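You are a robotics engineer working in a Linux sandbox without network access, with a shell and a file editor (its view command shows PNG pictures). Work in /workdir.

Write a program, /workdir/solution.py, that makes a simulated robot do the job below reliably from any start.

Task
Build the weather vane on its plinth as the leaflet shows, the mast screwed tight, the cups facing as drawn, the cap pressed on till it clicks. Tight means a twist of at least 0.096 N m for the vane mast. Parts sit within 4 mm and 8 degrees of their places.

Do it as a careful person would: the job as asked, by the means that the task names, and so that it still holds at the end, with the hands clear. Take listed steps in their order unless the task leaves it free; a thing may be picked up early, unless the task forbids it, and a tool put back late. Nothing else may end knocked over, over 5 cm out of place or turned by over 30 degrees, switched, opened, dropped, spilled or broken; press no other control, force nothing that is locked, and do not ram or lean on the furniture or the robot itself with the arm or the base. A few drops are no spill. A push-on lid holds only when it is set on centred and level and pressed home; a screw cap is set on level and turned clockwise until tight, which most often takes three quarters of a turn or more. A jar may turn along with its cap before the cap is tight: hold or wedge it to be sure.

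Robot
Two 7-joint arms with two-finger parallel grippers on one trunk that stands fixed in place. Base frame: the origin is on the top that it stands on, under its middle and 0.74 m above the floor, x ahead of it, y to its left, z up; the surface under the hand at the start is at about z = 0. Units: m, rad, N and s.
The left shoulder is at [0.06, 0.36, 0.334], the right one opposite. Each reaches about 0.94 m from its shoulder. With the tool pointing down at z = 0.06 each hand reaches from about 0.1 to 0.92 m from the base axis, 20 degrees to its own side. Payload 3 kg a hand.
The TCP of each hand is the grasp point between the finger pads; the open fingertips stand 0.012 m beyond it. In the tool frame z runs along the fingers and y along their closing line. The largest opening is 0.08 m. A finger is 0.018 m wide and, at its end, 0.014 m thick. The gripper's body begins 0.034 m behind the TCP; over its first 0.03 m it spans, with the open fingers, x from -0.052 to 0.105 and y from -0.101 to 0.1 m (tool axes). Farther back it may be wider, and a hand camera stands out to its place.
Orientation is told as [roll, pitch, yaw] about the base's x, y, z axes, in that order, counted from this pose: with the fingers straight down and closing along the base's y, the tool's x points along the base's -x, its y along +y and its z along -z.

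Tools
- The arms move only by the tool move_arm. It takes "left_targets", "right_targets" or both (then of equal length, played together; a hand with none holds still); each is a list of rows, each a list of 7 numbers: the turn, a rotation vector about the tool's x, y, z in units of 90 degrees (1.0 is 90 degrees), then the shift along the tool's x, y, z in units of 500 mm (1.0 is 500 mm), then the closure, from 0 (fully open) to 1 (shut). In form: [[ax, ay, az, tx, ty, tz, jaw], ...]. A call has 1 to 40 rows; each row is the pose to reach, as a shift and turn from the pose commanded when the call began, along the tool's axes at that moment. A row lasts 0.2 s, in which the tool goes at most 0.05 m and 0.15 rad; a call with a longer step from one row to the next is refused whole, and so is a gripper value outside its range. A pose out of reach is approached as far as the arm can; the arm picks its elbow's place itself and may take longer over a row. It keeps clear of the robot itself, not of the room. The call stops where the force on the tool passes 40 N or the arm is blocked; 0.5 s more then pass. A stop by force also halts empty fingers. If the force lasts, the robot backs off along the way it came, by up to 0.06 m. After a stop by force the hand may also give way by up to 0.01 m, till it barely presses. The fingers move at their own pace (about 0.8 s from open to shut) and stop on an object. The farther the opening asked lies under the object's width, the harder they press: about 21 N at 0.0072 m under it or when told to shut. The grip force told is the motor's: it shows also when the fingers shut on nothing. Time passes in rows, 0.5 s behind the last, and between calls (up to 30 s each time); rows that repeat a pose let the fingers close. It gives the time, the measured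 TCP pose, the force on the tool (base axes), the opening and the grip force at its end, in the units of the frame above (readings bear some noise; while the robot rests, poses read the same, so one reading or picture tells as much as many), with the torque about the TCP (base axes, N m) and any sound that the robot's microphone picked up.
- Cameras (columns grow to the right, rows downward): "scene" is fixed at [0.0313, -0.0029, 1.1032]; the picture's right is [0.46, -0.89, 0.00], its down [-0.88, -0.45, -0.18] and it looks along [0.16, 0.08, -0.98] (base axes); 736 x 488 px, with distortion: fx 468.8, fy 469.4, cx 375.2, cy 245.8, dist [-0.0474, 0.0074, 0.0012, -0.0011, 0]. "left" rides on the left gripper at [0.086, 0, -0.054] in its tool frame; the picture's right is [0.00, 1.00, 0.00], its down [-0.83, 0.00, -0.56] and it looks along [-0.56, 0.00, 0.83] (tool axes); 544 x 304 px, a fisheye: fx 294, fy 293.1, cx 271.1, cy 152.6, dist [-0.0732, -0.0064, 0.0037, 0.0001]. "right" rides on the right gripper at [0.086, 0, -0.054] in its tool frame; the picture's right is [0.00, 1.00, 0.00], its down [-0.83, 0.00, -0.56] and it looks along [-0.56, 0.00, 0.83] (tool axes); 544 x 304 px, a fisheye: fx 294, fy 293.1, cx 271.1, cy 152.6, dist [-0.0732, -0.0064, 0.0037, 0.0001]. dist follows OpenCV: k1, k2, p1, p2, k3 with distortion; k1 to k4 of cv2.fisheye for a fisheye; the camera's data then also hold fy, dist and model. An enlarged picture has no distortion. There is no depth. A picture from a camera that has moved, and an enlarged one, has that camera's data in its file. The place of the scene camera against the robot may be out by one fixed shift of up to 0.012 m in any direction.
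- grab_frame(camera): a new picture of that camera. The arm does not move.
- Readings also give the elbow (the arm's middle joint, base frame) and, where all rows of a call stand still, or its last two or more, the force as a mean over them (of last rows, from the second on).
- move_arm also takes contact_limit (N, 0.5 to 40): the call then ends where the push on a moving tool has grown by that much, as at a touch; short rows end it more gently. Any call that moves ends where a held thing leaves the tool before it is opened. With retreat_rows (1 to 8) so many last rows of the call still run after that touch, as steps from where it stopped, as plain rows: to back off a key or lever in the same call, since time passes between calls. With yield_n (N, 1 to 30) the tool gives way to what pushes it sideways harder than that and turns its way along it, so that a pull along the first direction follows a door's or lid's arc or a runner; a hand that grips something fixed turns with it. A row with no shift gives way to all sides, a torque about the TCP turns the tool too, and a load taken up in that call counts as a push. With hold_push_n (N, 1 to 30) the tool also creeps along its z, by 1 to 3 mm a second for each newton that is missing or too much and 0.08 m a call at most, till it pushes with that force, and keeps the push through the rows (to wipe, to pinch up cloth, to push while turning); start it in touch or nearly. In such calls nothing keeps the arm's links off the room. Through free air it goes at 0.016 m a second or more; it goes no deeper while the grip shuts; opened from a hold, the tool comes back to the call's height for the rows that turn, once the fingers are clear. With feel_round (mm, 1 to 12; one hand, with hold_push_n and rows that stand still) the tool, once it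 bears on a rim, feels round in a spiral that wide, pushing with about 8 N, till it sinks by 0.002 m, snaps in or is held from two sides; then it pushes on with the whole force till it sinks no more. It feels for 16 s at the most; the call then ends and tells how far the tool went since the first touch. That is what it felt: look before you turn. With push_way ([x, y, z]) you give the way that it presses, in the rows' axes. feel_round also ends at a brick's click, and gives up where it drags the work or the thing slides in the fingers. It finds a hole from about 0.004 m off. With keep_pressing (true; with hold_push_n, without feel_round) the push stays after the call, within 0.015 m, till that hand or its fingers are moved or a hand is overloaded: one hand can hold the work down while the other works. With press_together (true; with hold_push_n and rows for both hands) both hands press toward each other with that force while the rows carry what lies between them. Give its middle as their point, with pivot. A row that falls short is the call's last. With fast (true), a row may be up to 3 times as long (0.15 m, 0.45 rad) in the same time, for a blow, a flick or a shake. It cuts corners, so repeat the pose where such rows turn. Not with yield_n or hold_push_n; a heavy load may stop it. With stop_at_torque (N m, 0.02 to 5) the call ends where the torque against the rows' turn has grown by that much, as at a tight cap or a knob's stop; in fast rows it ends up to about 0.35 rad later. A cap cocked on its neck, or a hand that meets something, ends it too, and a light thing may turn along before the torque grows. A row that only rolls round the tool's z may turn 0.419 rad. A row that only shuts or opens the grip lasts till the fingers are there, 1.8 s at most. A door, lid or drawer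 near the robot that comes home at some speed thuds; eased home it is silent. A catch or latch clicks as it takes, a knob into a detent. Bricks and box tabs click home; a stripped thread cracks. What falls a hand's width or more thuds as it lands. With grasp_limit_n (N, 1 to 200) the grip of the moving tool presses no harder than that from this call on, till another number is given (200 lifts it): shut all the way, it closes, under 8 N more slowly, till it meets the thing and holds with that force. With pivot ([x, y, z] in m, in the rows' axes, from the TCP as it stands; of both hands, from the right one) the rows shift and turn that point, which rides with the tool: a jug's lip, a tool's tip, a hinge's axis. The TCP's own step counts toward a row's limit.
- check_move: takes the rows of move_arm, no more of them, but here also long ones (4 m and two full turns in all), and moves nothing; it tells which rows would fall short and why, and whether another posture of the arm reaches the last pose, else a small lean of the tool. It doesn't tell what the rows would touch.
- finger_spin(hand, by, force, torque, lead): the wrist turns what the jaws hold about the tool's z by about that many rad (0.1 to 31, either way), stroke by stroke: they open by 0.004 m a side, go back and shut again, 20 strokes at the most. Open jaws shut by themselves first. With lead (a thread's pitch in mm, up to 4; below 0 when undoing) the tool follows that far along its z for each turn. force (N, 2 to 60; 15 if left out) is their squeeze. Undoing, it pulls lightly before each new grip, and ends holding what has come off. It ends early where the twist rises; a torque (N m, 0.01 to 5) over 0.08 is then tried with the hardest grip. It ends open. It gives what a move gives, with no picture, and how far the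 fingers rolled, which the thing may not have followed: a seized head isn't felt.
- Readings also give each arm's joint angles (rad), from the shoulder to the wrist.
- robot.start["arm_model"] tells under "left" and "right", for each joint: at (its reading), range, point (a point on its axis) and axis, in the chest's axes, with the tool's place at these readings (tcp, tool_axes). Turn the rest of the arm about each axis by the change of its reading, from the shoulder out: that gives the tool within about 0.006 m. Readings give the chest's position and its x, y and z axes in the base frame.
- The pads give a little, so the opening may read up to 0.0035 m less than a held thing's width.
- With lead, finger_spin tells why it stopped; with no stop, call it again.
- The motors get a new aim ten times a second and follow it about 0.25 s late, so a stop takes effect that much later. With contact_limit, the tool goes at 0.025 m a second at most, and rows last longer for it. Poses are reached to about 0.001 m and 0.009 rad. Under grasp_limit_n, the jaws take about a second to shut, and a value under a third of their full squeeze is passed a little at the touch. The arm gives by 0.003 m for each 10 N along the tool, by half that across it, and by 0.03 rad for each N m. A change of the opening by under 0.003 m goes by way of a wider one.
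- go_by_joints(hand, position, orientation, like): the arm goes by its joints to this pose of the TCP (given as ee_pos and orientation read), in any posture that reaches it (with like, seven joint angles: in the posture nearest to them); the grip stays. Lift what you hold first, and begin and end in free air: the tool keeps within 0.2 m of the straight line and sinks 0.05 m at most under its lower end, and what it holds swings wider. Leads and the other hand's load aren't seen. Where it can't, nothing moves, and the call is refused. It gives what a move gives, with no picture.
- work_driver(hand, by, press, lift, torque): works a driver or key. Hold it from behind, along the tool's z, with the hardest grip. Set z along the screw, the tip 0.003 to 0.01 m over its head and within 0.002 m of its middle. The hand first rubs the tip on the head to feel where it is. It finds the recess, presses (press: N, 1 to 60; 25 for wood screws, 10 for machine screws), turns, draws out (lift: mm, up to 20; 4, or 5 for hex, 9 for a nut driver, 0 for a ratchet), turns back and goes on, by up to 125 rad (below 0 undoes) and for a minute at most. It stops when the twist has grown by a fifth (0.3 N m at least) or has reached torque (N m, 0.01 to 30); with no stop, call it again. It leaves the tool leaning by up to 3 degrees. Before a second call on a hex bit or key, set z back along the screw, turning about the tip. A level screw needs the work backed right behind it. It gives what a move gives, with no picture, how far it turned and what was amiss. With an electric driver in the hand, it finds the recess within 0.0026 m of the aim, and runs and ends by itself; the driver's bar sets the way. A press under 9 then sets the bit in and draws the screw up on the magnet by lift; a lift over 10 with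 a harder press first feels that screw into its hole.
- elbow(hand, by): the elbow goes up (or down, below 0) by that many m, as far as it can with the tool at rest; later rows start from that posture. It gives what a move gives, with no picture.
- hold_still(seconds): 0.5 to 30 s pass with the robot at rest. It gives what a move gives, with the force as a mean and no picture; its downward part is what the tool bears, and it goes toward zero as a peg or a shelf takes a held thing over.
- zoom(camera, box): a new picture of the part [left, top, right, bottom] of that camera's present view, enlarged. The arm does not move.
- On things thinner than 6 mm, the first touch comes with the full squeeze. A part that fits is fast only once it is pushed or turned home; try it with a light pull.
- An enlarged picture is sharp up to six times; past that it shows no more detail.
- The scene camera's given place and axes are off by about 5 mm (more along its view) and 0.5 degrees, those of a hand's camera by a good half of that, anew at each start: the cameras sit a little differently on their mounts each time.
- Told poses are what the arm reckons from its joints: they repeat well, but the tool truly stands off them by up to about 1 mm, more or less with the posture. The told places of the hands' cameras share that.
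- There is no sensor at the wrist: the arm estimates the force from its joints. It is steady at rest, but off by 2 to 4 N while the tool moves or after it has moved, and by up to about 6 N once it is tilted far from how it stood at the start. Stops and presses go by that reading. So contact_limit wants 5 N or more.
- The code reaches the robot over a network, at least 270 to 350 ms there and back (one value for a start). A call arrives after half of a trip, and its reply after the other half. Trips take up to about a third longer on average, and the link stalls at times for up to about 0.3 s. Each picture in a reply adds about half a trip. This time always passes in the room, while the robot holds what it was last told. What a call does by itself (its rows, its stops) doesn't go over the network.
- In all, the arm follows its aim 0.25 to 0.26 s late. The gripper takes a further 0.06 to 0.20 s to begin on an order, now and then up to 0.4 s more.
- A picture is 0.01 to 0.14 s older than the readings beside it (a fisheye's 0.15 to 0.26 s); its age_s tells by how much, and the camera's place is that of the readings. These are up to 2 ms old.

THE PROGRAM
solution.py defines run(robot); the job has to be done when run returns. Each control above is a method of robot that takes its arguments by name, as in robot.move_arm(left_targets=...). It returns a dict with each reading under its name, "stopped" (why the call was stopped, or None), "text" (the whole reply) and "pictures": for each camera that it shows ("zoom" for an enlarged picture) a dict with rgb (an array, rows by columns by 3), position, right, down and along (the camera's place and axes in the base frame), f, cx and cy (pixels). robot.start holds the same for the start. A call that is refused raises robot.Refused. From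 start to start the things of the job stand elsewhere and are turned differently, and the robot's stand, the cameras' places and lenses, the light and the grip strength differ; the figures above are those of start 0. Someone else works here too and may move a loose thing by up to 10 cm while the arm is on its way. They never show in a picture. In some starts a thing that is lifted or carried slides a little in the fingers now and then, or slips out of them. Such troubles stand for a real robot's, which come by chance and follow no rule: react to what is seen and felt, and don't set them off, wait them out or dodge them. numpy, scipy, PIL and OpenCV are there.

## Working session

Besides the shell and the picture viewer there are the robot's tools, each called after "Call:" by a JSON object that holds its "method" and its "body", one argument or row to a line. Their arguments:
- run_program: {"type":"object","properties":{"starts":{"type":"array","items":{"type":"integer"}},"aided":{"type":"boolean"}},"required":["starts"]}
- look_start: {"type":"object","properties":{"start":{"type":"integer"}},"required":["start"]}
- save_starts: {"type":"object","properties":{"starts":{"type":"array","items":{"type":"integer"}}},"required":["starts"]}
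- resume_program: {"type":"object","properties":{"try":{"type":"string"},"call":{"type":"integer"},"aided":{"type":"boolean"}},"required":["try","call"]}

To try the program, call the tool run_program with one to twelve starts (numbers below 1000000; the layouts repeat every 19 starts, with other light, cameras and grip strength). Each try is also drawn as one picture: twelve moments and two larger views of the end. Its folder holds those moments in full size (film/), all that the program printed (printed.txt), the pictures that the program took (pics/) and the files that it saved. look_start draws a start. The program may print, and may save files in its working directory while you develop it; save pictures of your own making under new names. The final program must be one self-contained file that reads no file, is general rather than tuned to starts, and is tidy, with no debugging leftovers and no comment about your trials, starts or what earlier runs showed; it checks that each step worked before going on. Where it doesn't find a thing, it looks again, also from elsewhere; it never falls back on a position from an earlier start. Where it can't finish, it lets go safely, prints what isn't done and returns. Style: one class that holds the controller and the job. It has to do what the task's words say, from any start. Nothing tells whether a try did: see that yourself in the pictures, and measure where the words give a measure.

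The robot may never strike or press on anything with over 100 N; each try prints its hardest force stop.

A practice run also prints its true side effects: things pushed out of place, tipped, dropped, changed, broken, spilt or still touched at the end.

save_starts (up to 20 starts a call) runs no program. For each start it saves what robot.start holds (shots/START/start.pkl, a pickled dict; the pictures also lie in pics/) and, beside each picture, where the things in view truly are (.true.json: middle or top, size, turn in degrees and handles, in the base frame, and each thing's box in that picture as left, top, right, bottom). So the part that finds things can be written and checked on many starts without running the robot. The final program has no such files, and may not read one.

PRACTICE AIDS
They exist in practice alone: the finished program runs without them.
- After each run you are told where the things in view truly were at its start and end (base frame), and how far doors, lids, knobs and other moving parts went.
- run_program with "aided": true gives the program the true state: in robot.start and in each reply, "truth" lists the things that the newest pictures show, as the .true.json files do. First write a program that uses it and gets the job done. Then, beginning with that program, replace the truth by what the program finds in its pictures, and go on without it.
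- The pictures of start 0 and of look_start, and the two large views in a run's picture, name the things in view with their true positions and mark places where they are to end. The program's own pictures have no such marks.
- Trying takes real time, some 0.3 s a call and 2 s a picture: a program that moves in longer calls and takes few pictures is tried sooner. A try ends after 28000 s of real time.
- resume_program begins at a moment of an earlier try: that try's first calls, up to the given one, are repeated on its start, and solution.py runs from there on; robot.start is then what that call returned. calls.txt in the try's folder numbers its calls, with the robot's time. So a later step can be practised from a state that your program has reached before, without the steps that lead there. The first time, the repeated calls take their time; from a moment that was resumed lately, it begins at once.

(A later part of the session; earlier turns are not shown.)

```bash
cd /workdir && ls -la dev dev/tmp runs | head -100 && wc -l dev/*.py
```

```text
dev:
total 144
drwxr-xr-x 3 agent agent  4096 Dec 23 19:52 .
drwxr-xr-x 7 agent agent  4096 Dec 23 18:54 ..
-rw-r--r-- 1 agent agent   609 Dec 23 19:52 aided.py
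-rw-r--r-- 1 agent agent  4656 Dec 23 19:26 dims.py
-rw-r--r-- 1 agent agent  2851 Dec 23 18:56 e1.py
-rw-r--r-- 1 agent agent  2069 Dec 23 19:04 e2.py
-rw-r--r-- 1 agent agent  1062 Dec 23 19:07 e3.py
-rw-r--r-- 1 agent agent  1003 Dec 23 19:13 e4.py
-rw-r--r-- 1 agent agent  1341 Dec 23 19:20 e5.py
-rw-r--r-- 1 agent agent  1769 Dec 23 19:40 e6.py
-rw-r--r-- 1 agent agent  2483 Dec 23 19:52 fake.py
-rw-r--r-- 1 agent agent  2927 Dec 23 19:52 harness.py
-rw-r--r-- 1 agent agent  4484 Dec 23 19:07 kin.py
-rw-r--r-- 1 agent agent  1575 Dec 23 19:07 model.py
-rw-r--r-- 1 agent agent   580 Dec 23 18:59 mont.py
-rw-r--r-- 1 agent agent  5826 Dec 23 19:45 p1_geom.py
-rw-r--r-- 1 agent agent  6350 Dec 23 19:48 p2_kit.py
-rw-r--r-- 1 agent agent  8648 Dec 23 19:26 p3_fit.py
-rw-r--r-- 1 agent agent  4831 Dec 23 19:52 p4_arm.py
-rw-r--r-- 1 agent agent 29100 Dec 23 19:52 p6_job.py
drwxr-xr-x 2 agent agent  4096 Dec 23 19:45 tmp
-rw-r--r-- 1 agent agent  3571 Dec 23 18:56 xlib.py

dev/tmp:
total 48
drwxr-xr-x 2 agent agent 4096 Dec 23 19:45 .
drwxr-xr-x 3 agent agent 4096 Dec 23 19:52 ..
-rw-r--r-- 1 agent agent 2004 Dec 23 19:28 d1.py
-rw-r--r-- 1 agent agent 2309 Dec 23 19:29 d2.py
-rw-r--r-- 1 agent agent 1014 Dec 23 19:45 fg.py
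-rw-r--r-- 1 agent agent 1395 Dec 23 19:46 fg2.py
-rw-r--r-- 1 agent agent  487 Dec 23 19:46 fpar.pkl
-rw-r--r-- 1 agent agent 2125 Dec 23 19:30 he.pkl
-rw-r--r-- 1 agent agent 1826 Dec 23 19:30 he.py
-rw-r--r-- 1 agent agent 2125 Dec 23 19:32 he2.pkl
-rw-r--r-- 1 agent agent 1961 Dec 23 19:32 he2.py
-rw-r--r-- 1 agent agent  527 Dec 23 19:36 t.py

runs:
total 60
drwxr-xr-x 15 agent agent 4096 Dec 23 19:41 .
drwxr-xr-x  7 agent agent 4096 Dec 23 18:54 ..
drwxr-xr-x  4 agent agent 4096 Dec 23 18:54 002_start3
drwxr-xr-x  4 agent agent 4096 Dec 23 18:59 003_start14
drwxr-xr-x  4 agent agent 4096 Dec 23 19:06 004_start14
drwxr-xr-x  4 agent agent 4096 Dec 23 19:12 005_start14
drwxr-xr-x  4 agent agent 4096 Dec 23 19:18 006_start14
drwxr-xr-x  4 agent agent 4096 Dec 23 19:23 007_start0
drwxr-xr-x  4 agent agent 4096 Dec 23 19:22 007_start1
drwxr-xr-x  4 agent agent 4096 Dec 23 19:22 007_start12
drwxr-xr-x  4 agent agent 4096 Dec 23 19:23 007_start15
drwxr-xr-x  4 agent agent 4096 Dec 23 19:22 007_start4
drwxr-xr-x  4 agent agent 4096 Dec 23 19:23 007_start5
drwxr-xr-x  4 agent agent 4096 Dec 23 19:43 008_start14
drwxr-xr-x  4 agent agent 4096 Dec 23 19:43 008_start15
    8 dev/aided.py
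   69 dev/dims.py
   52 dev/e1.py
   30 dev/e2.py
   21 dev/e3.py
   18 dev/e4.py
   25 dev/e5.py
   28 dev/e6.py
   33 dev/fake.py
   41 dev/harness.py
   74 dev/kin.py
    1 dev/model.py
   11 dev/mont.py
  163 dev/p1_geom.py
  103 dev/p2_kit.py
  155 dev/p3_fit.py
   82 dev/p4_arm.py
  556 dev/p6_job.py
   62 dev/xlib.py
 1532 total
```

```bash
cd /workdir && cat dev/p1_geom.py dev/p2_kit.py
```

```text
"""Builds the weather vane kit on its plinth with two arms.

Every part has a small solid model.  Parts are found by colour and outline, and their poses are refined by laying
the model's edges on enlarged pictures of the hand cameras.  One hand carries a part while the other one watches
it from the side until it is over its seat.  Lengths are metres, except in the models, which are in millimetres.
"""
import functools
import itertools
from types import SimpleNamespace as Record

import cv2
import numpy as np
from scipy.spatial import ConvexHull
from scipy.spatial.distance import cdist
from scipy.spatial.transform import Rotation

MM = 0.001
PI = np.pi
X, Y, Z = np.eye(3)


# ---------------------------------------------------------------------------------------------------- geometry

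def rot(vector):
    return Rotation.from_rotvec(np.array(vector, float)).as_matrix()


def rotvec(matrix):
    return Rotation.from_matrix(matrix).as_rotvec()


def pose(position=(0, 0, 0), turn=np.eye(3)):
    T = np.eye(4)
    T[:3, :3], T[:3, 3] = turn, position
    return T


def inv(T):
    return pose(-T[:3, :3].T @ T[:3, 3], T[:3, :3].T)


def apply(T, points):
    return np.asarray(points) @ T[:3, :3].T + T[:3, 3]


def shifted(T, shift):
    return pose(T[:3, 3] + shift, T[:3, :3])


def twisted(T, twist, about):
    """T shifted by twist[:3] and turned by twist[3:] about a point, all in the base frame."""
    turn = rot(twist[3:])
    return pose(about + twist[:3] + turn @ (T[:3, 3] - about), turn @ T[:3, :3])


def norm(vectors):
    return np.linalg.norm(vectors, axis=-1)


def unit(vectors):
    return vectors / (norm(vectors)[..., None] + 1e-12)


def angle(a, b):
    return np.arccos(np.clip(unit(a) @ unit(b), -1, 1))


def heading(vector):
    return np.arctan2(vector[1], vector[0])


def yawed(turn, position=(0, 0, 0)):
    return pose(position, rot(Z * turn))


def wrap(value, period=2 * PI):
    return (value + period / 2) % period - period / 2


def aligning(a, b):
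    """The least rotation that takes the direction a to b."""
    axis = np.cross(a, b)
    return rot(unit(axis if norm(axis) > 1e-9 else np.cross(a, [0.6, 0.8, 0.0])) * angle(a, b))


# ------------------------------------------------------------------------------------------------ solid models

def box(x, y, z, bevel=0.0):
    """Corners of a box; each argument is a range or a width about zero."""
    spans = [s if np.ndim(s) else (-s / 2, s / 2) for s in (x, y, z)]
    corners = np.array(list(itertools.product(*[(a + bevel, b - bevel) for a, b in spans])))
    if not bevel:
        return corners
    ball = unit(np.array([v for v in itertools.product((-1, -0.42, 0, 0.42, 1), repeat=3) if np.abs(v).max() == 1]))
    return (corners[:, None] + bevel * ball).reshape(-1, 3)


def ring(radius, z, n=48):
    a = np.arange(n) * 2 * PI / n
    return np.stack([radius * np.cos(a), radius * np.sin(a), np.full(n, z)], 1)


def lathe(*profile):
    return np.concatenate([ring(radius, z) for radius, z in profile])


def drum(radius, low, high, bevel):
    return lathe((radius - bevel, low), (radius, low + bevel), (radius, high - bevel), (radius - bevel, high))


def plate(outline, thickness):
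    return np.array([(x, y, z) for x, z in outline for y in (-thickness / 2, thickness / 2)])


def hole(x, length, width, z):
    """The rim of a rectangular hole in a face that looks up."""
    return np.array([(x + a * length / 2, b * width / 2, z) for a, b in ((-1, -1), (1, -1), (1, 1), (-1, 1))]), Z


def around(items, count):
    """Copies of point sets or marks, turned evenly about z."""
    turns = [rot(Z * k * 2 * PI / count).T for k in range(count)]
    return [(item[0] @ R, item[1] @ R) if isinstance(item, tuple) else item @ R for R in turns for item in items]


def surface(hull, spacing):
    """Points spread over a convex hull, its corners first."""
    random = np.random.default_rng(0)
    faces = hull.points[hull.simplices]
    areas = norm(np.cross(faces[:, 1] - faces[:, 0], faces[:, 2] - faces[:, 0]))
    chosen = random.choice(len(faces), int(4 * areas.sum() / spacing ** 2), p=areas / areas.sum())
    inner = np.einsum('nk,nkj->nj', random.dirichlet((0.5, 0.5, 0.5), len(chosen)), faces[chosen])
    points = np.concatenate([hull.points[hull.vertices], inner])
    return points[np.unique((points / spacing).round(), axis=0, return_index=True)[1]]


def model(solids, marks=(), spacing=5, **facts):
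    """A union of convex solids with lines drawn on it, as planes, edges and points on its surface."""
    m = Record(solids=[], planes=[], ends=[], normals=[], sharp=[], points=np.zeros((0, 3)), **facts)
    for points in solids:
        hull = ConvexHull(points * MM)
        m.solids.append(hull.points[hull.vertices])
        m.planes.append(np.unique(hull.equations.round(7), axis=0))
        m.points = np.concatenate([m.points, surface(hull, spacing * MM)])
        faces = hull.equations[:, :3]
        for i, k in itertools.product(range(len(faces)), range(3)):
            j = hull.neighbors[i, k]
            bend = faces[i] @ faces[j]
            if i < j and bend < 0.99999:
                m.ends.append(hull.points[np.delete(hull.simplices[i], k)])
                m.normals.append((faces[i], faces[j]))
                m.sharp.append(bend < 0.85)
    for loop, normal in marks:
        for a, b in zip(loop, np.roll(loop, -1, 0)) if len(loop) > 2 else [loop]:
            m.ends.append(np.array([a, b]) * MM)
            m.normals.append((normal, normal))
            m.sharp.append(True)
    m.ends, m.normals, m.sharp = np.array(m.ends), np.array(m.normals), np.array(m.sharp)
    m.corners = np.concatenate(m.solids) if solids else m.ends.reshape(-1, 3)
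    m.middle = (m.corners.min(0) + m.corners.max(0)) / 2
    m.radius = norm(m.corners - m.middle).max()
    return m


# ----------------------------------------------------------------------------------------------------- the kit

def grips(points, closing, width, cost=0.0, leans=range(-90, 91, 10), back=0):
    """Tool poses that put the middle of the pads on the points, leaning about the closing line by so many degrees."""
    down = -Z if closing is not Z else X
    result = []
    for point, lean, side in itertools.product(points, leans, (1, -1)):
        along = rot(closing * np.radians(lean)) @ down
        turn = np.stack([np.cross(side * closing, along), side * closing, along], 1)
        result.append(Record(T=pose((point - (3 + back) * along) * MM, turn), width=width * MM, cost=cost))
    return result


def turns(count, flips=False):
    """The poses in which a part looks the same; one that flips turns over about the height given."""
    result = [yawed(k * 2 * PI / count) for k in range(count)]
    return result + [pose(Z * 2 * flips * MM, rot(X * PI)) @ T for T in result] if flips else result


def bore(z):
    return ring(3.4, z + 0.01), Z


def cone_of_cup(*profile):
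    return lathe(*profile) @ rot(Y * PI / 2).T + 25 * Z


def build_kit():
    """The parts.  Each has its origin where it rests on its seat, and z up as built.

    `peg` is how far it reaches into its seat, and `rests` are its own directions that can point down on a table.
    """
    rose = [(np.array([a + (0.4,), b + (0.4,)]), Z) for a, b in
            (((0, 0), (17.2, 17.2)), ((17.2, 17.2), (45, 0)), ((17.2, -17.2), (45, 0)))]
    flat, aside = [-Z, Y, -Y], np.array([-0.21, 0.91, -0.36])
    return {
        'plinth': model([box(130, 130, (-25, 0)), lathe((3, 0), (3, 10.3), (2.1, 11.2))],
                        [(ring(45.2, 0.4, 96), Z)] + around(rose + [hole(53, 6.4, 26.4, 0)], 4), spacing=7),
        'mast': model([lathe((10, 0), (10, 89), (9, 90)), lathe((3, 90), (3, 190.5), (1.8, 192))],
                      same=turns(12), rests=[-Z, X], peg=0, spacing=4,
                      grips=grips([(0, 0, 173)], Y, 6, leans=[0]) + grips([(0, 0, 78)], Y, 20, 1.5)),
        'tile': model([box(40, 6, (0, 38), 1), box(26, 6, (-9, 1))], same=turns(2), rests=flat, peg=9,
                      grips=grips([(0, 0, 27)], X, 40, 0.3) + grips([(0, 0, 9)], X, 40, 3)
                      + grips([(x, 0, 28) for x in (-9, 9)], Y, 6)),
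        'bead': model([drum(9, 0, 14, 1.5)], [bore(14)], same=turns(12, 7), rests=[-Z, X], peg=0,
                      grips=grips([(0, 0, 11)], Y, 18) + grips([(0, 0, 7)], Y, 18, 0.5, back=2)),
        'shaft': model([box(200, 12, (5, 16)), drum(12, 0, 20, 1)],
                       [hole(80, 20.5, 4.5, 16), hole(-80, 20.5, 4.5, 16), bore(20)], same=turns(2),
                       rests=[-Z, Z, Y], peg=0,
                       grips=grips([(0, 0, 12)], Y, 24) + grips([(x, 0, 12) for x in (-45, 45)], Y, 12, 3)
                       + grips([(0, 0, 10)], Z, 20, 3, range(0, 360, 10))),
        'fin': model([plate([(-30, 0), (25, 0), (3, 39), (-46, 39)], 4), box(20, 4, (-9, 0))], same=turns(1),
                     rests=flat, peg=9, grips=grips([(-3, 0, 24)], Y, 4) + grips([(-25, 0, 29)], Y, 4, 2)
                     + grips([(-20, 0, 19.5)], Z, 39, 3, range(0, 360, 10))
                     + grips([(0, 0, -10)], X, 20, 4, range(0, 360, 10))),
        'head': model([plate([(-18, 0), (42, 0), (42, 1.5), (-18, 33)], 4), box(20, 4, (-9, 0))], same=turns(1),
                      rests=flat, peg=9, grips=grips([(-3, 0, 15)], Y, 4) + grips([(-10, 0, 21)], Y, 4, 1)
                      + grips([(0, 0, -10)], X, 20, 4, range(0, 360, 10))),
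        'spacer': model([drum(7, 0, 42, 0.5)], [bore(42)], same=turns(12, 21), rests=[-Z, X], peg=0,
                        grips=grips([(0, 0, 37)], Y, 14) + grips([(0, 0, 28)], Y, 14, 0.5, back=3)),
        'cross': model([box(152, 16, (0, 10)), box(16, 152, (0, 10)), drum(12, 0, 22, 1)],
                       around([hole(66, 8.4, 8.4, 10)], 4) + [bore(22)], same=turns(4), rests=[-Z, Z], peg=0,
                       grips=grips([(0, 0, 21)], unit(X + Y), 24) + grips([(0, 0, 21)], Y, 24)
                       + grips([(42, 0, 7)], Y, 16, 3, range(0, 360, 10))),
        'cup': model([cone_of_cup((14, -16), (21, 16), (20.1, 16.6)), box(14, 14, (0, 10)), box(8, 8, (-9, 0))],
                     same=turns(1), rests=[-Z, X, -X, aside, aside * (1, -1, 1)], peg=9,
                     grips=grips([(-6, 0, 25)], Y, 36, 0, range(-130, 131, 10))
                     + grips([(0, 0, 25)], X, 33, 0.7, range(-130, 131, 10), back=14)),
        'cap': model([lathe((9, 0), (9, 14.5), (7.5, 16.2), (5, 17.4), (1, 18))], same=turns(12), rests=[-Z, X, Z],
                     peg=0, grips=grips([(0, 0, 11)], Y, 18) + grips([(0, 0, 8)], Y, 18, 0.5, back=2)),
    }


KIT = build_kit()

# The edges of a fully open finger that its own hand's camera sees, in the tool's frame.
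FINGER_EDGES = np.array([[(9, 43, -6.2), (9, 48, -6.2)], [(-9, 41.5, -5.95), (-9, 47.5, -5.95)],
                         [(-8, 48.56, -6), (8, 48.56, -6)], [(9, 49.4, -5), (9, 49.36, 6)],
                         [(9, 54.35, -5), (9, 54.24, 6)], [(9, 42, 8.9), (9, 52, 8.9)],
                         [(-9, 48.28, -7), (-9, 53.44, -17)], [(9, 56.02, -7), (9, 64.79, -20)],
                         [(9, 48.28, -7), (9, 56.92, -20)]])
OPEN_FINGERS = model([], [(edge * (1, side, 1), unit(X - Z)) for edge in FINGER_EDGES for side in (1, -1)])


@functools.lru_cache(maxsize=None)
def hand_model(opening):
    """The hand as boxes in the tool's frame, for an opening in whole millimetres."""
    half = opening / 2
    fingers = [box(18, (half, half + 14.5), (-6, 12)), box(20, (half + 8, half + 22), (-20, -6)),
               box(22, (half + 6, half + 27), (-34, -20))]
    body = [box(40, 202, (-50, -34)), box(52, 206, (-100, -50)), box(44, 206, (-150, -100)), box(88, 88, (-160, -108)),
            box((-53, -26), 34, (-80, -42)), box((72, 92), 32, (-60, -41)), box((68, 108), 32, (-82, -50)),
            box((25, 70), 16, (-104, -63))]
    m = model(fingers + [finger * (1, -1, 1) for finger in fingers] + body, spacing=8)
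    m.boxes = np.array([bounds(solid) for solid in m.solids])
    return m


def bounds(points):
    """The middle and the half sizes of the box round the points."""
    return (points.min(0) + points.max(0)) / 2, (points.max(0) - points.min(0)) / 2
```

```bash
cd /workdir && cat dev/p3_fit.py dev/p4_arm.py
```

```text
# ----------------------------------------------------------------------------------- laying models on pictures

def make_view(rgb, T, f, cx, cy):
    """A picture without distortion; T is the camera's pose (x to the right, y down, z along the view)."""
    return Record(rgb=rgb, smooth=cv2.GaussianBlur(rgb.astype(np.float32), (0, 0), 0.9), T=T, f=f,
                  centre=np.array([cx, cy]), size=np.array(rgb.shape[1::-1]), slack=None)


def project(view, points):
    local = apply(inv(view.T), points)
    return view.f * local[..., :2] / np.maximum(local[..., 2:], 1e-3) + view.centre


def back_project(view, pixels, height):
    rays = np.insert((np.asarray(pixels, float) - view.centre) / view.f, 2, 1, axis=-1) @ view.T[:3, :3].T
    return view.T[:3, 3] + rays * (height - view.T[2, 3]) / rays[..., 2:]


def hidden(eye, points, things, grow=-0.15 * MM):
    """Which of the points the things hide from the eye."""
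    result = np.zeros(len(points), bool)
    for thing in things:
        back = inv(thing.T)
        start, local = apply(back, eye), apply(back, points)
        rays = unit(local - start)
        near = np.flatnonzero(norm(np.cross(thing.model.middle - start, rays)) < thing.model.radius + grow)
        for planes in thing.model.planes if len(near) else ():
            height = planes[:, :3] @ start + planes[:, 3] - grow
            rate = (local[near] - start) @ planes[:, :3].T
            cut = -height / np.where(np.abs(rate) < 1e-12, 1e-12, rate)
            enter = np.where(rate < 0, cut, 0).max(1)
            result[near] |= enter < np.where(rate >= 0, cut, 1).min(1).clip(max=1)
    return result


def edge_points(view, thing, others=(), count=350):
    """Points on the visible edges of a thing: their places, pixels, and the edges' normals in the picture."""
    m, eye = thing.model, view.T[:3, 3]
    facing = np.einsum('ek,ejk->ej', unit(apply(inv(thing.T), eye) - m.ends.mean(1)), m.normals)
    outline = (facing[:, 0] > 0) != (facing[:, 1] > 0)
    chosen = outline | (m.sharp & (facing.min(1) > 0.08))
    ends = apply(thing.T, m.ends[chosen])
    pixels = project(view, ends)
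    lengths = norm(pixels[:, 1] - pixels[:, 0]).clip(1e-6, 3000)
    total = np.cumsum(lengths)
    stations = np.arange(1.0, total[-1], max(2.0, total[-1] / (3 * count))) if len(total) else np.zeros(0)
    index = np.searchsorted(total, stations)
    share = ((total[index] - stations) / lengths[index])[:, None]
    points = ends[index, 0] * share + ends[index, 1] * (1 - share)
    normals = unit(pixels[index, 1] - pixels[index, 0])[:, ::-1] * (1, -1)
    at = project(view, points)
    keep = np.flatnonzero((at > 4).all(1) & (at < view.size - 5).all(1) & ((points - eye) @ view.T[:3, 2] > 0.02))
    keep = keep[~hidden(eye, points[keep], [thing]) & ~hidden(eye, points[keep], others, 0.2 * MM)]
    keep = keep[np.linspace(0, len(keep) - 1, min(count, len(keep))).astype(int)]
    return points[keep], at[keep], normals[keep]


def edge_strength(view, pixels, normals, reach):
    """How marked an edge is (0 to 1) at each whole-pixel step along the normals."""
    steps = np.arange(-reach - 1, reach + 2)[None, :, None]
    profile = 0
    for side in (-1.5, 0, 1.5):
        grid = (pixels + side * normals[:, ::-1] * (1, -1))[:, None] + steps * normals[:, None]
        profile = profile + cv2.remap(view.smooth, grid.astype(np.float32), None, cv2.INTER_LINEAR,
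                                      borderMode=cv2.BORDER_REPLICATE) / 3
    slope = norm(profile[:, 2:] - profile[:, :-2]) / (profile[:, 1:-1].mean(2) + 40)
    return slope / (slope + 0.08)


def nearest_edge(strength, expected, spread):
    """The offset and strength of the edge that best suits the expected offset, for each point."""
    reach = strength.shape[1] // 2
    left, middle, right = strength[:, :-2], strength[:, 1:-1], strength[:, 2:]
    slopes = [s / (1 - s) for s in (left, middle, right)]
    offsets = np.arange(1 - reach, reach) + np.clip(
        0.5 * (slopes[0] - slopes[2]) / (slopes[0] - 2 * slopes[1] + slopes[2] - 1e-9), -0.5, 0.5)
    peaks = np.where((middle >= left) & (middle > right) & (middle > 0.2), middle, 0)
    best = (peaks ** 2 * np.exp(-0.5 * ((offsets - expected[:, None]) / spread) ** 2)).argmax(1)
    rows = np.arange(len(best))
    return offsets[rows, best], peaks[rows, best]


def fit(views, things, others=(), search=True):
    """Moves the things so that their edges lie on those in the views.

    thing.slack and view.slack (None for a fixed camera) tell how far each may be off, as a shift and a turn along
    the base axes.  Each thing gets its new pose T, its `match` (the share of its edges that were found) and `seen`.
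    """
    movers = list(things) + [view for view in views if view.slack is not None]
    slack = np.concatenate([mover.slack for mover in movers]) + 1e-7
    first = [mover.T for mover in movers]
    pivots = [apply(thing.T, getattr(thing, 'pivot', thing.model.middle)) for thing in things]
    pivots += [pivots[0]] * (len(movers) - len(things))
    state = np.zeros(len(slack))
    for stage in range(0 if search else 1, 4):
        rows, samples, owners = [], [], []
        for view, (k, thing) in itertools.product(views, enumerate(things)):
            points, pixels, normals = edge_points(view, thing, [t for t in (*things, *others) if t is not thing])
            if not len(points):
                continue
            depth = (points - view.T[:3, 3]) @ view.T[:3, 2]
            lean = -((pixels - view.centre) * normals).sum(1, keepdims=True) / view.f
            gain = np.hstack([normals, lean]) @ view.T[:3, :3].T * (view.f / depth)[:, None]
            row = np.zeros((len(points), len(slack)))
            for j, mover in enumerate(movers):
                if mover is thing or mover is view:
                    lever = points - pivots[j] - state[6 * j:6 * j + 3] * slack[6 * j:6 * j + 3]
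                    row[:, 6 * j:6 * j + 6] = np.hstack([gain, np.cross(lever, gain)]) * (1 if j == k else -1)
            rows.append(row * slack)
            samples.append((view, pixels, normals, np.maximum(0.6, 0.08 * MM * view.f / depth)))
            owners.append(np.full(len(points), k))
        if not rows:
            for thing in things:
                thing.match, thing.seen = 0.0, 0
            return
        J, owners, noise = np.concatenate(rows), np.concatenate(owners), np.concatenate([s[3] for s in samples])
        reach = int(np.clip(2.5 * np.percentile(norm(J), 90), 8, 110)) if stage == 0 else 10
        strength = np.concatenate([edge_strength(*sample[:3], reach) for sample in samples])
        step = sample_step(J, strength) if stage == 0 else np.zeros(len(slack))
        for spread in (3.5, 2.5, 2.0, 1.5) if stage < 2 else (2.0, 1.5):
            offsets, peaks = nearest_edge(strength, J @ step, spread * noise[:, None] / 0.6)
            weights = peaks ** 2 / (1 + ((offsets - J @ step) / (spread * noise)) ** 2) ** 2 / (8 * noise ** 2)
            step = np.linalg.solve(J.T * weights @ J + np.eye(len(slack)), J.T @ (weights * offsets) - state)
        state += step
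        for j, mover in enumerate(movers):
            mover.T = twisted(first[j], (state * slack)[6 * j:6 * j + 6], pivots[j])
    found = (np.abs(offsets - J @ step) < 2.5 * noise) * np.clip((peaks - 0.15) / 0.2, 0, 1)
    for k, thing in enumerate(things):
        thing.seen = int((owners == k).sum())
        thing.match = float(found[owners == k].mean()) if thing.seen else 0.0


def sample_step(J, strength):
    """The step (in units of the slack) that puts the most points on edges, by sampling from coarse to fine."""
    random = np.random.default_rng(0)
    every = max(1, len(J) // 350)
    J, strength = J[::every].astype(np.float32), strength[::every].astype(np.float32)
    reach = strength.shape[1] // 2
    base = np.arange(len(J))[:, None] * strength.shape[1] + reach
    best, width = np.zeros((1, J.shape[1])), 1.0
    scale = np.median(norm(J))
    while True:
        blur = max(1.0, 0.3 * width * scale)
        span = 2 * int(blur / 2) + 1
        wide = cv2.GaussianBlur(cv2.dilate(strength, np.ones((1, span))), (0, 0), blur, sigmaY=0.01).ravel()
        trials = np.concatenate([best, best[random.integers(len(best), size=1500)]
                                 + width * random.standard_normal((1500, J.shape[1]))])
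        offsets = np.rint(J @ trials.T.astype(np.float32)).astype(int).clip(-reach, reach)
        scores = wide[base + offsets].mean(0) - 0.002 * (trials ** 2).sum(1)
        best = trials[np.argsort(-scores)[:40]]
        if width * scale < 2:
            return best[0]
        width *= 0.55


# ------------------------------------------------------------------------------------------------------ an arm

def make_arm(told, chest):
    axes = unit(np.array(told['axis']))
    return Record(at=np.array(told['at']), low=np.array(told['range'])[:, 0], high=np.array(told['range'])[:, 1],
                  points=np.array(told['point']) + chest, axes=axes, spins=np.cross(np.eye(3), axes[:, None]),
                  tool=pose(told['tcp'] + chest, rot(rotvec(np.array(told['tool_axes']).T))))


def forward(arm, q):
    """For rows of joint angles: the tool's poses, and a point on each joint's axis and its direction."""
    turn, shift = np.tile(np.eye(3), (len(q), 1, 1)), np.zeros((len(q), 3))
    points, axes = np.zeros((2, len(q), 7, 3))
    for i, spin in enumerate(arm.spins):
        points[:, i], axes[:, i] = turn @ arm.points[i] + shift, turn @ arm.axes[i]
        by = (q[:, i] - arm.at[i])[:, None, None]
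        turn = turn @ (np.eye(3) + np.sin(by) * spin + (1 - np.cos(by)) * (spin @ spin))
        shift = points[:, i] - turn @ arm.points[i]
    T = np.tile(np.eye(4), (len(q), 1, 1))
    T[:, :3, :3], T[:, :3, 3] = turn, shift
    return T @ arm.tool, points, axes


def inverse(arm, goals, seeds=None):
    """Postures with the elbow up for the tool's poses, and how awkward each is (infinite if out of reach)."""
    goals = np.array(goals).reshape(-1, 4, 4)
    if seeds is None:
        way = heading((goals[:, :3, 3] - 0.1 * goals[:, :3, 2] - arm.points[0]).T)
        yaw = np.arctan2(-goals[:, 1, 0] - goals[:, 0, 1], goals[:, 1, 1] - goals[:, 0, 0])
        middle = (arm.low[6] + arm.high[6]) / 2
        seeds = np.tile([0, 0, 0, 2.3, 0, 0.9, 0], (len(goals), 1))
        seeds[:, 0], seeds[:, 6] = arm.axes[0, 2] * way, wrap(arm.axes[0, 2] * (way - yaw) - middle) + middle
    q = np.array(np.broadcast_to(seeds, (len(goals), 7)))
    for step in range(30):
        T, points, axes = forward(arm, q)
        error = np.hstack([goals[:, :3, 3] - T[:, :3, 3],
                           0.3 * rotvec(goals[:, :3, :3] @ T[:, :3, :3].transpose(0, 2, 1))])
        J = np.concatenate([np.cross(axes, T[:, None, :3, 3] - points), 0.3 * axes], 2)
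        square = J.transpose(0, 2, 1) @ J
        drift = -q * (0, 0, 0.4, 0, 0.1, 0, 0) + np.maximum(0, arm.low + 0.3 - q) - np.maximum(0, q - arm.high + 0.3)
        drift *= step < 24
        rest = error[..., None] - J.transpose(0, 2, 1) @ drift[..., None]
        change = drift + (J @ np.linalg.solve(square + 1e-4 * np.eye(6), rest))[..., 0]
        q = np.clip(q + change / np.maximum(1, np.abs(change).max(1, keepdims=True) / 0.35), arm.low, arm.high)
    room = np.minimum(q - arm.low, arm.high - q) - (0.2, 0.2, 0.2, 0.07, 0.2, 0.15, 0.4)
    agility = np.sqrt(np.linalg.eigvalsh(square)[:, 0].clip(0))
    cost = (np.maximum(0, 1 - room / 0.2) ** 2).sum(1) + q ** 2 @ (0, 0, 1, 0, 0.15, 0, 0)
    cost += 0.0015 / (agility + 1e-3) ** 2
    good = (norm(error) < 5e-4) & (room.min(1) > 0) & (np.abs(q[:, 2]) < 0.7) & (agility > 0.03)
    return q, np.where(good, cost, np.inf)


def links(arm, q):
    """For rows of joint angles: the tool's poses, and balls (x, y, z, radius) round the links from the foot up."""
    T, points, axes = forward(arm, q)
    shoulder, upper, elbow, wrist = points[:, 1], points[:, 2], points[:, 3], points[:, 5]
    fore = axes[:, 4] * np.sign(((wrist - elbow) * axes[:, 4]).sum(1, keepdims=True))
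    balls = [(shoulder - Z * drop, radius) for drop, radius in ((0.3, 0.085), (0.22, 0.072), (0.15, 0.068), (0.08, 0.07))]
    balls += [(shoulder + (upper - shoulder) * share, 0.068) for share in (0.25, 0.5, 0.75)]
    for side in (1, -1):
        balls += [(shoulder + side * 0.068 * axes[:, 1], 0.066), (elbow + side * 0.05 * axes[:, 3], 0.066)]
    balls += [(wrist - back * fore, 0.062) for back in (0.34, 0.27, 0.2)]
    for side in (1, -1):
        balls += [(wrist - back * fore + side * out * axes[:, 5], radius)
                  for back, out, radius in ((0.15, 0.05, 0.045), (0.08, 0.07, 0.04), (0, 0.075, 0.055))]
    balls += [(wrist, 0.058)] + [(T[:, :3, 3] - back * T[:, :3, 2], 0.05) for back in (0.18, 0.25)]
    return T, np.stack([np.insert(centre, 3, radius, axis=1) for centre, radius in balls], 1)


def box_gap(T, boxes, balls):
    """The least distance between boxes that ride with the tool and some balls."""
    local = (balls[:, :3] - T[:3, 3]) @ T[:3, :3]
    middle, half = bounds(np.concatenate([boxes[:, 0] - boxes[:, 1], boxes[:, 0] + boxes[:, 1]]))
    near = (np.abs(local - middle) - half).max(1) < balls[:, 3] + 0.03
    gaps = norm(np.maximum(np.abs(local[near, None] - boxes[:, 0]) - boxes[:, 1], 0)) - balls[near, 3:]
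    return gaps.min(initial=0.03)


def as_balls(points, radius=0.0):
    return np.insert(np.asarray(points, float).reshape(-1, 3), 3, radius, axis=1)
```

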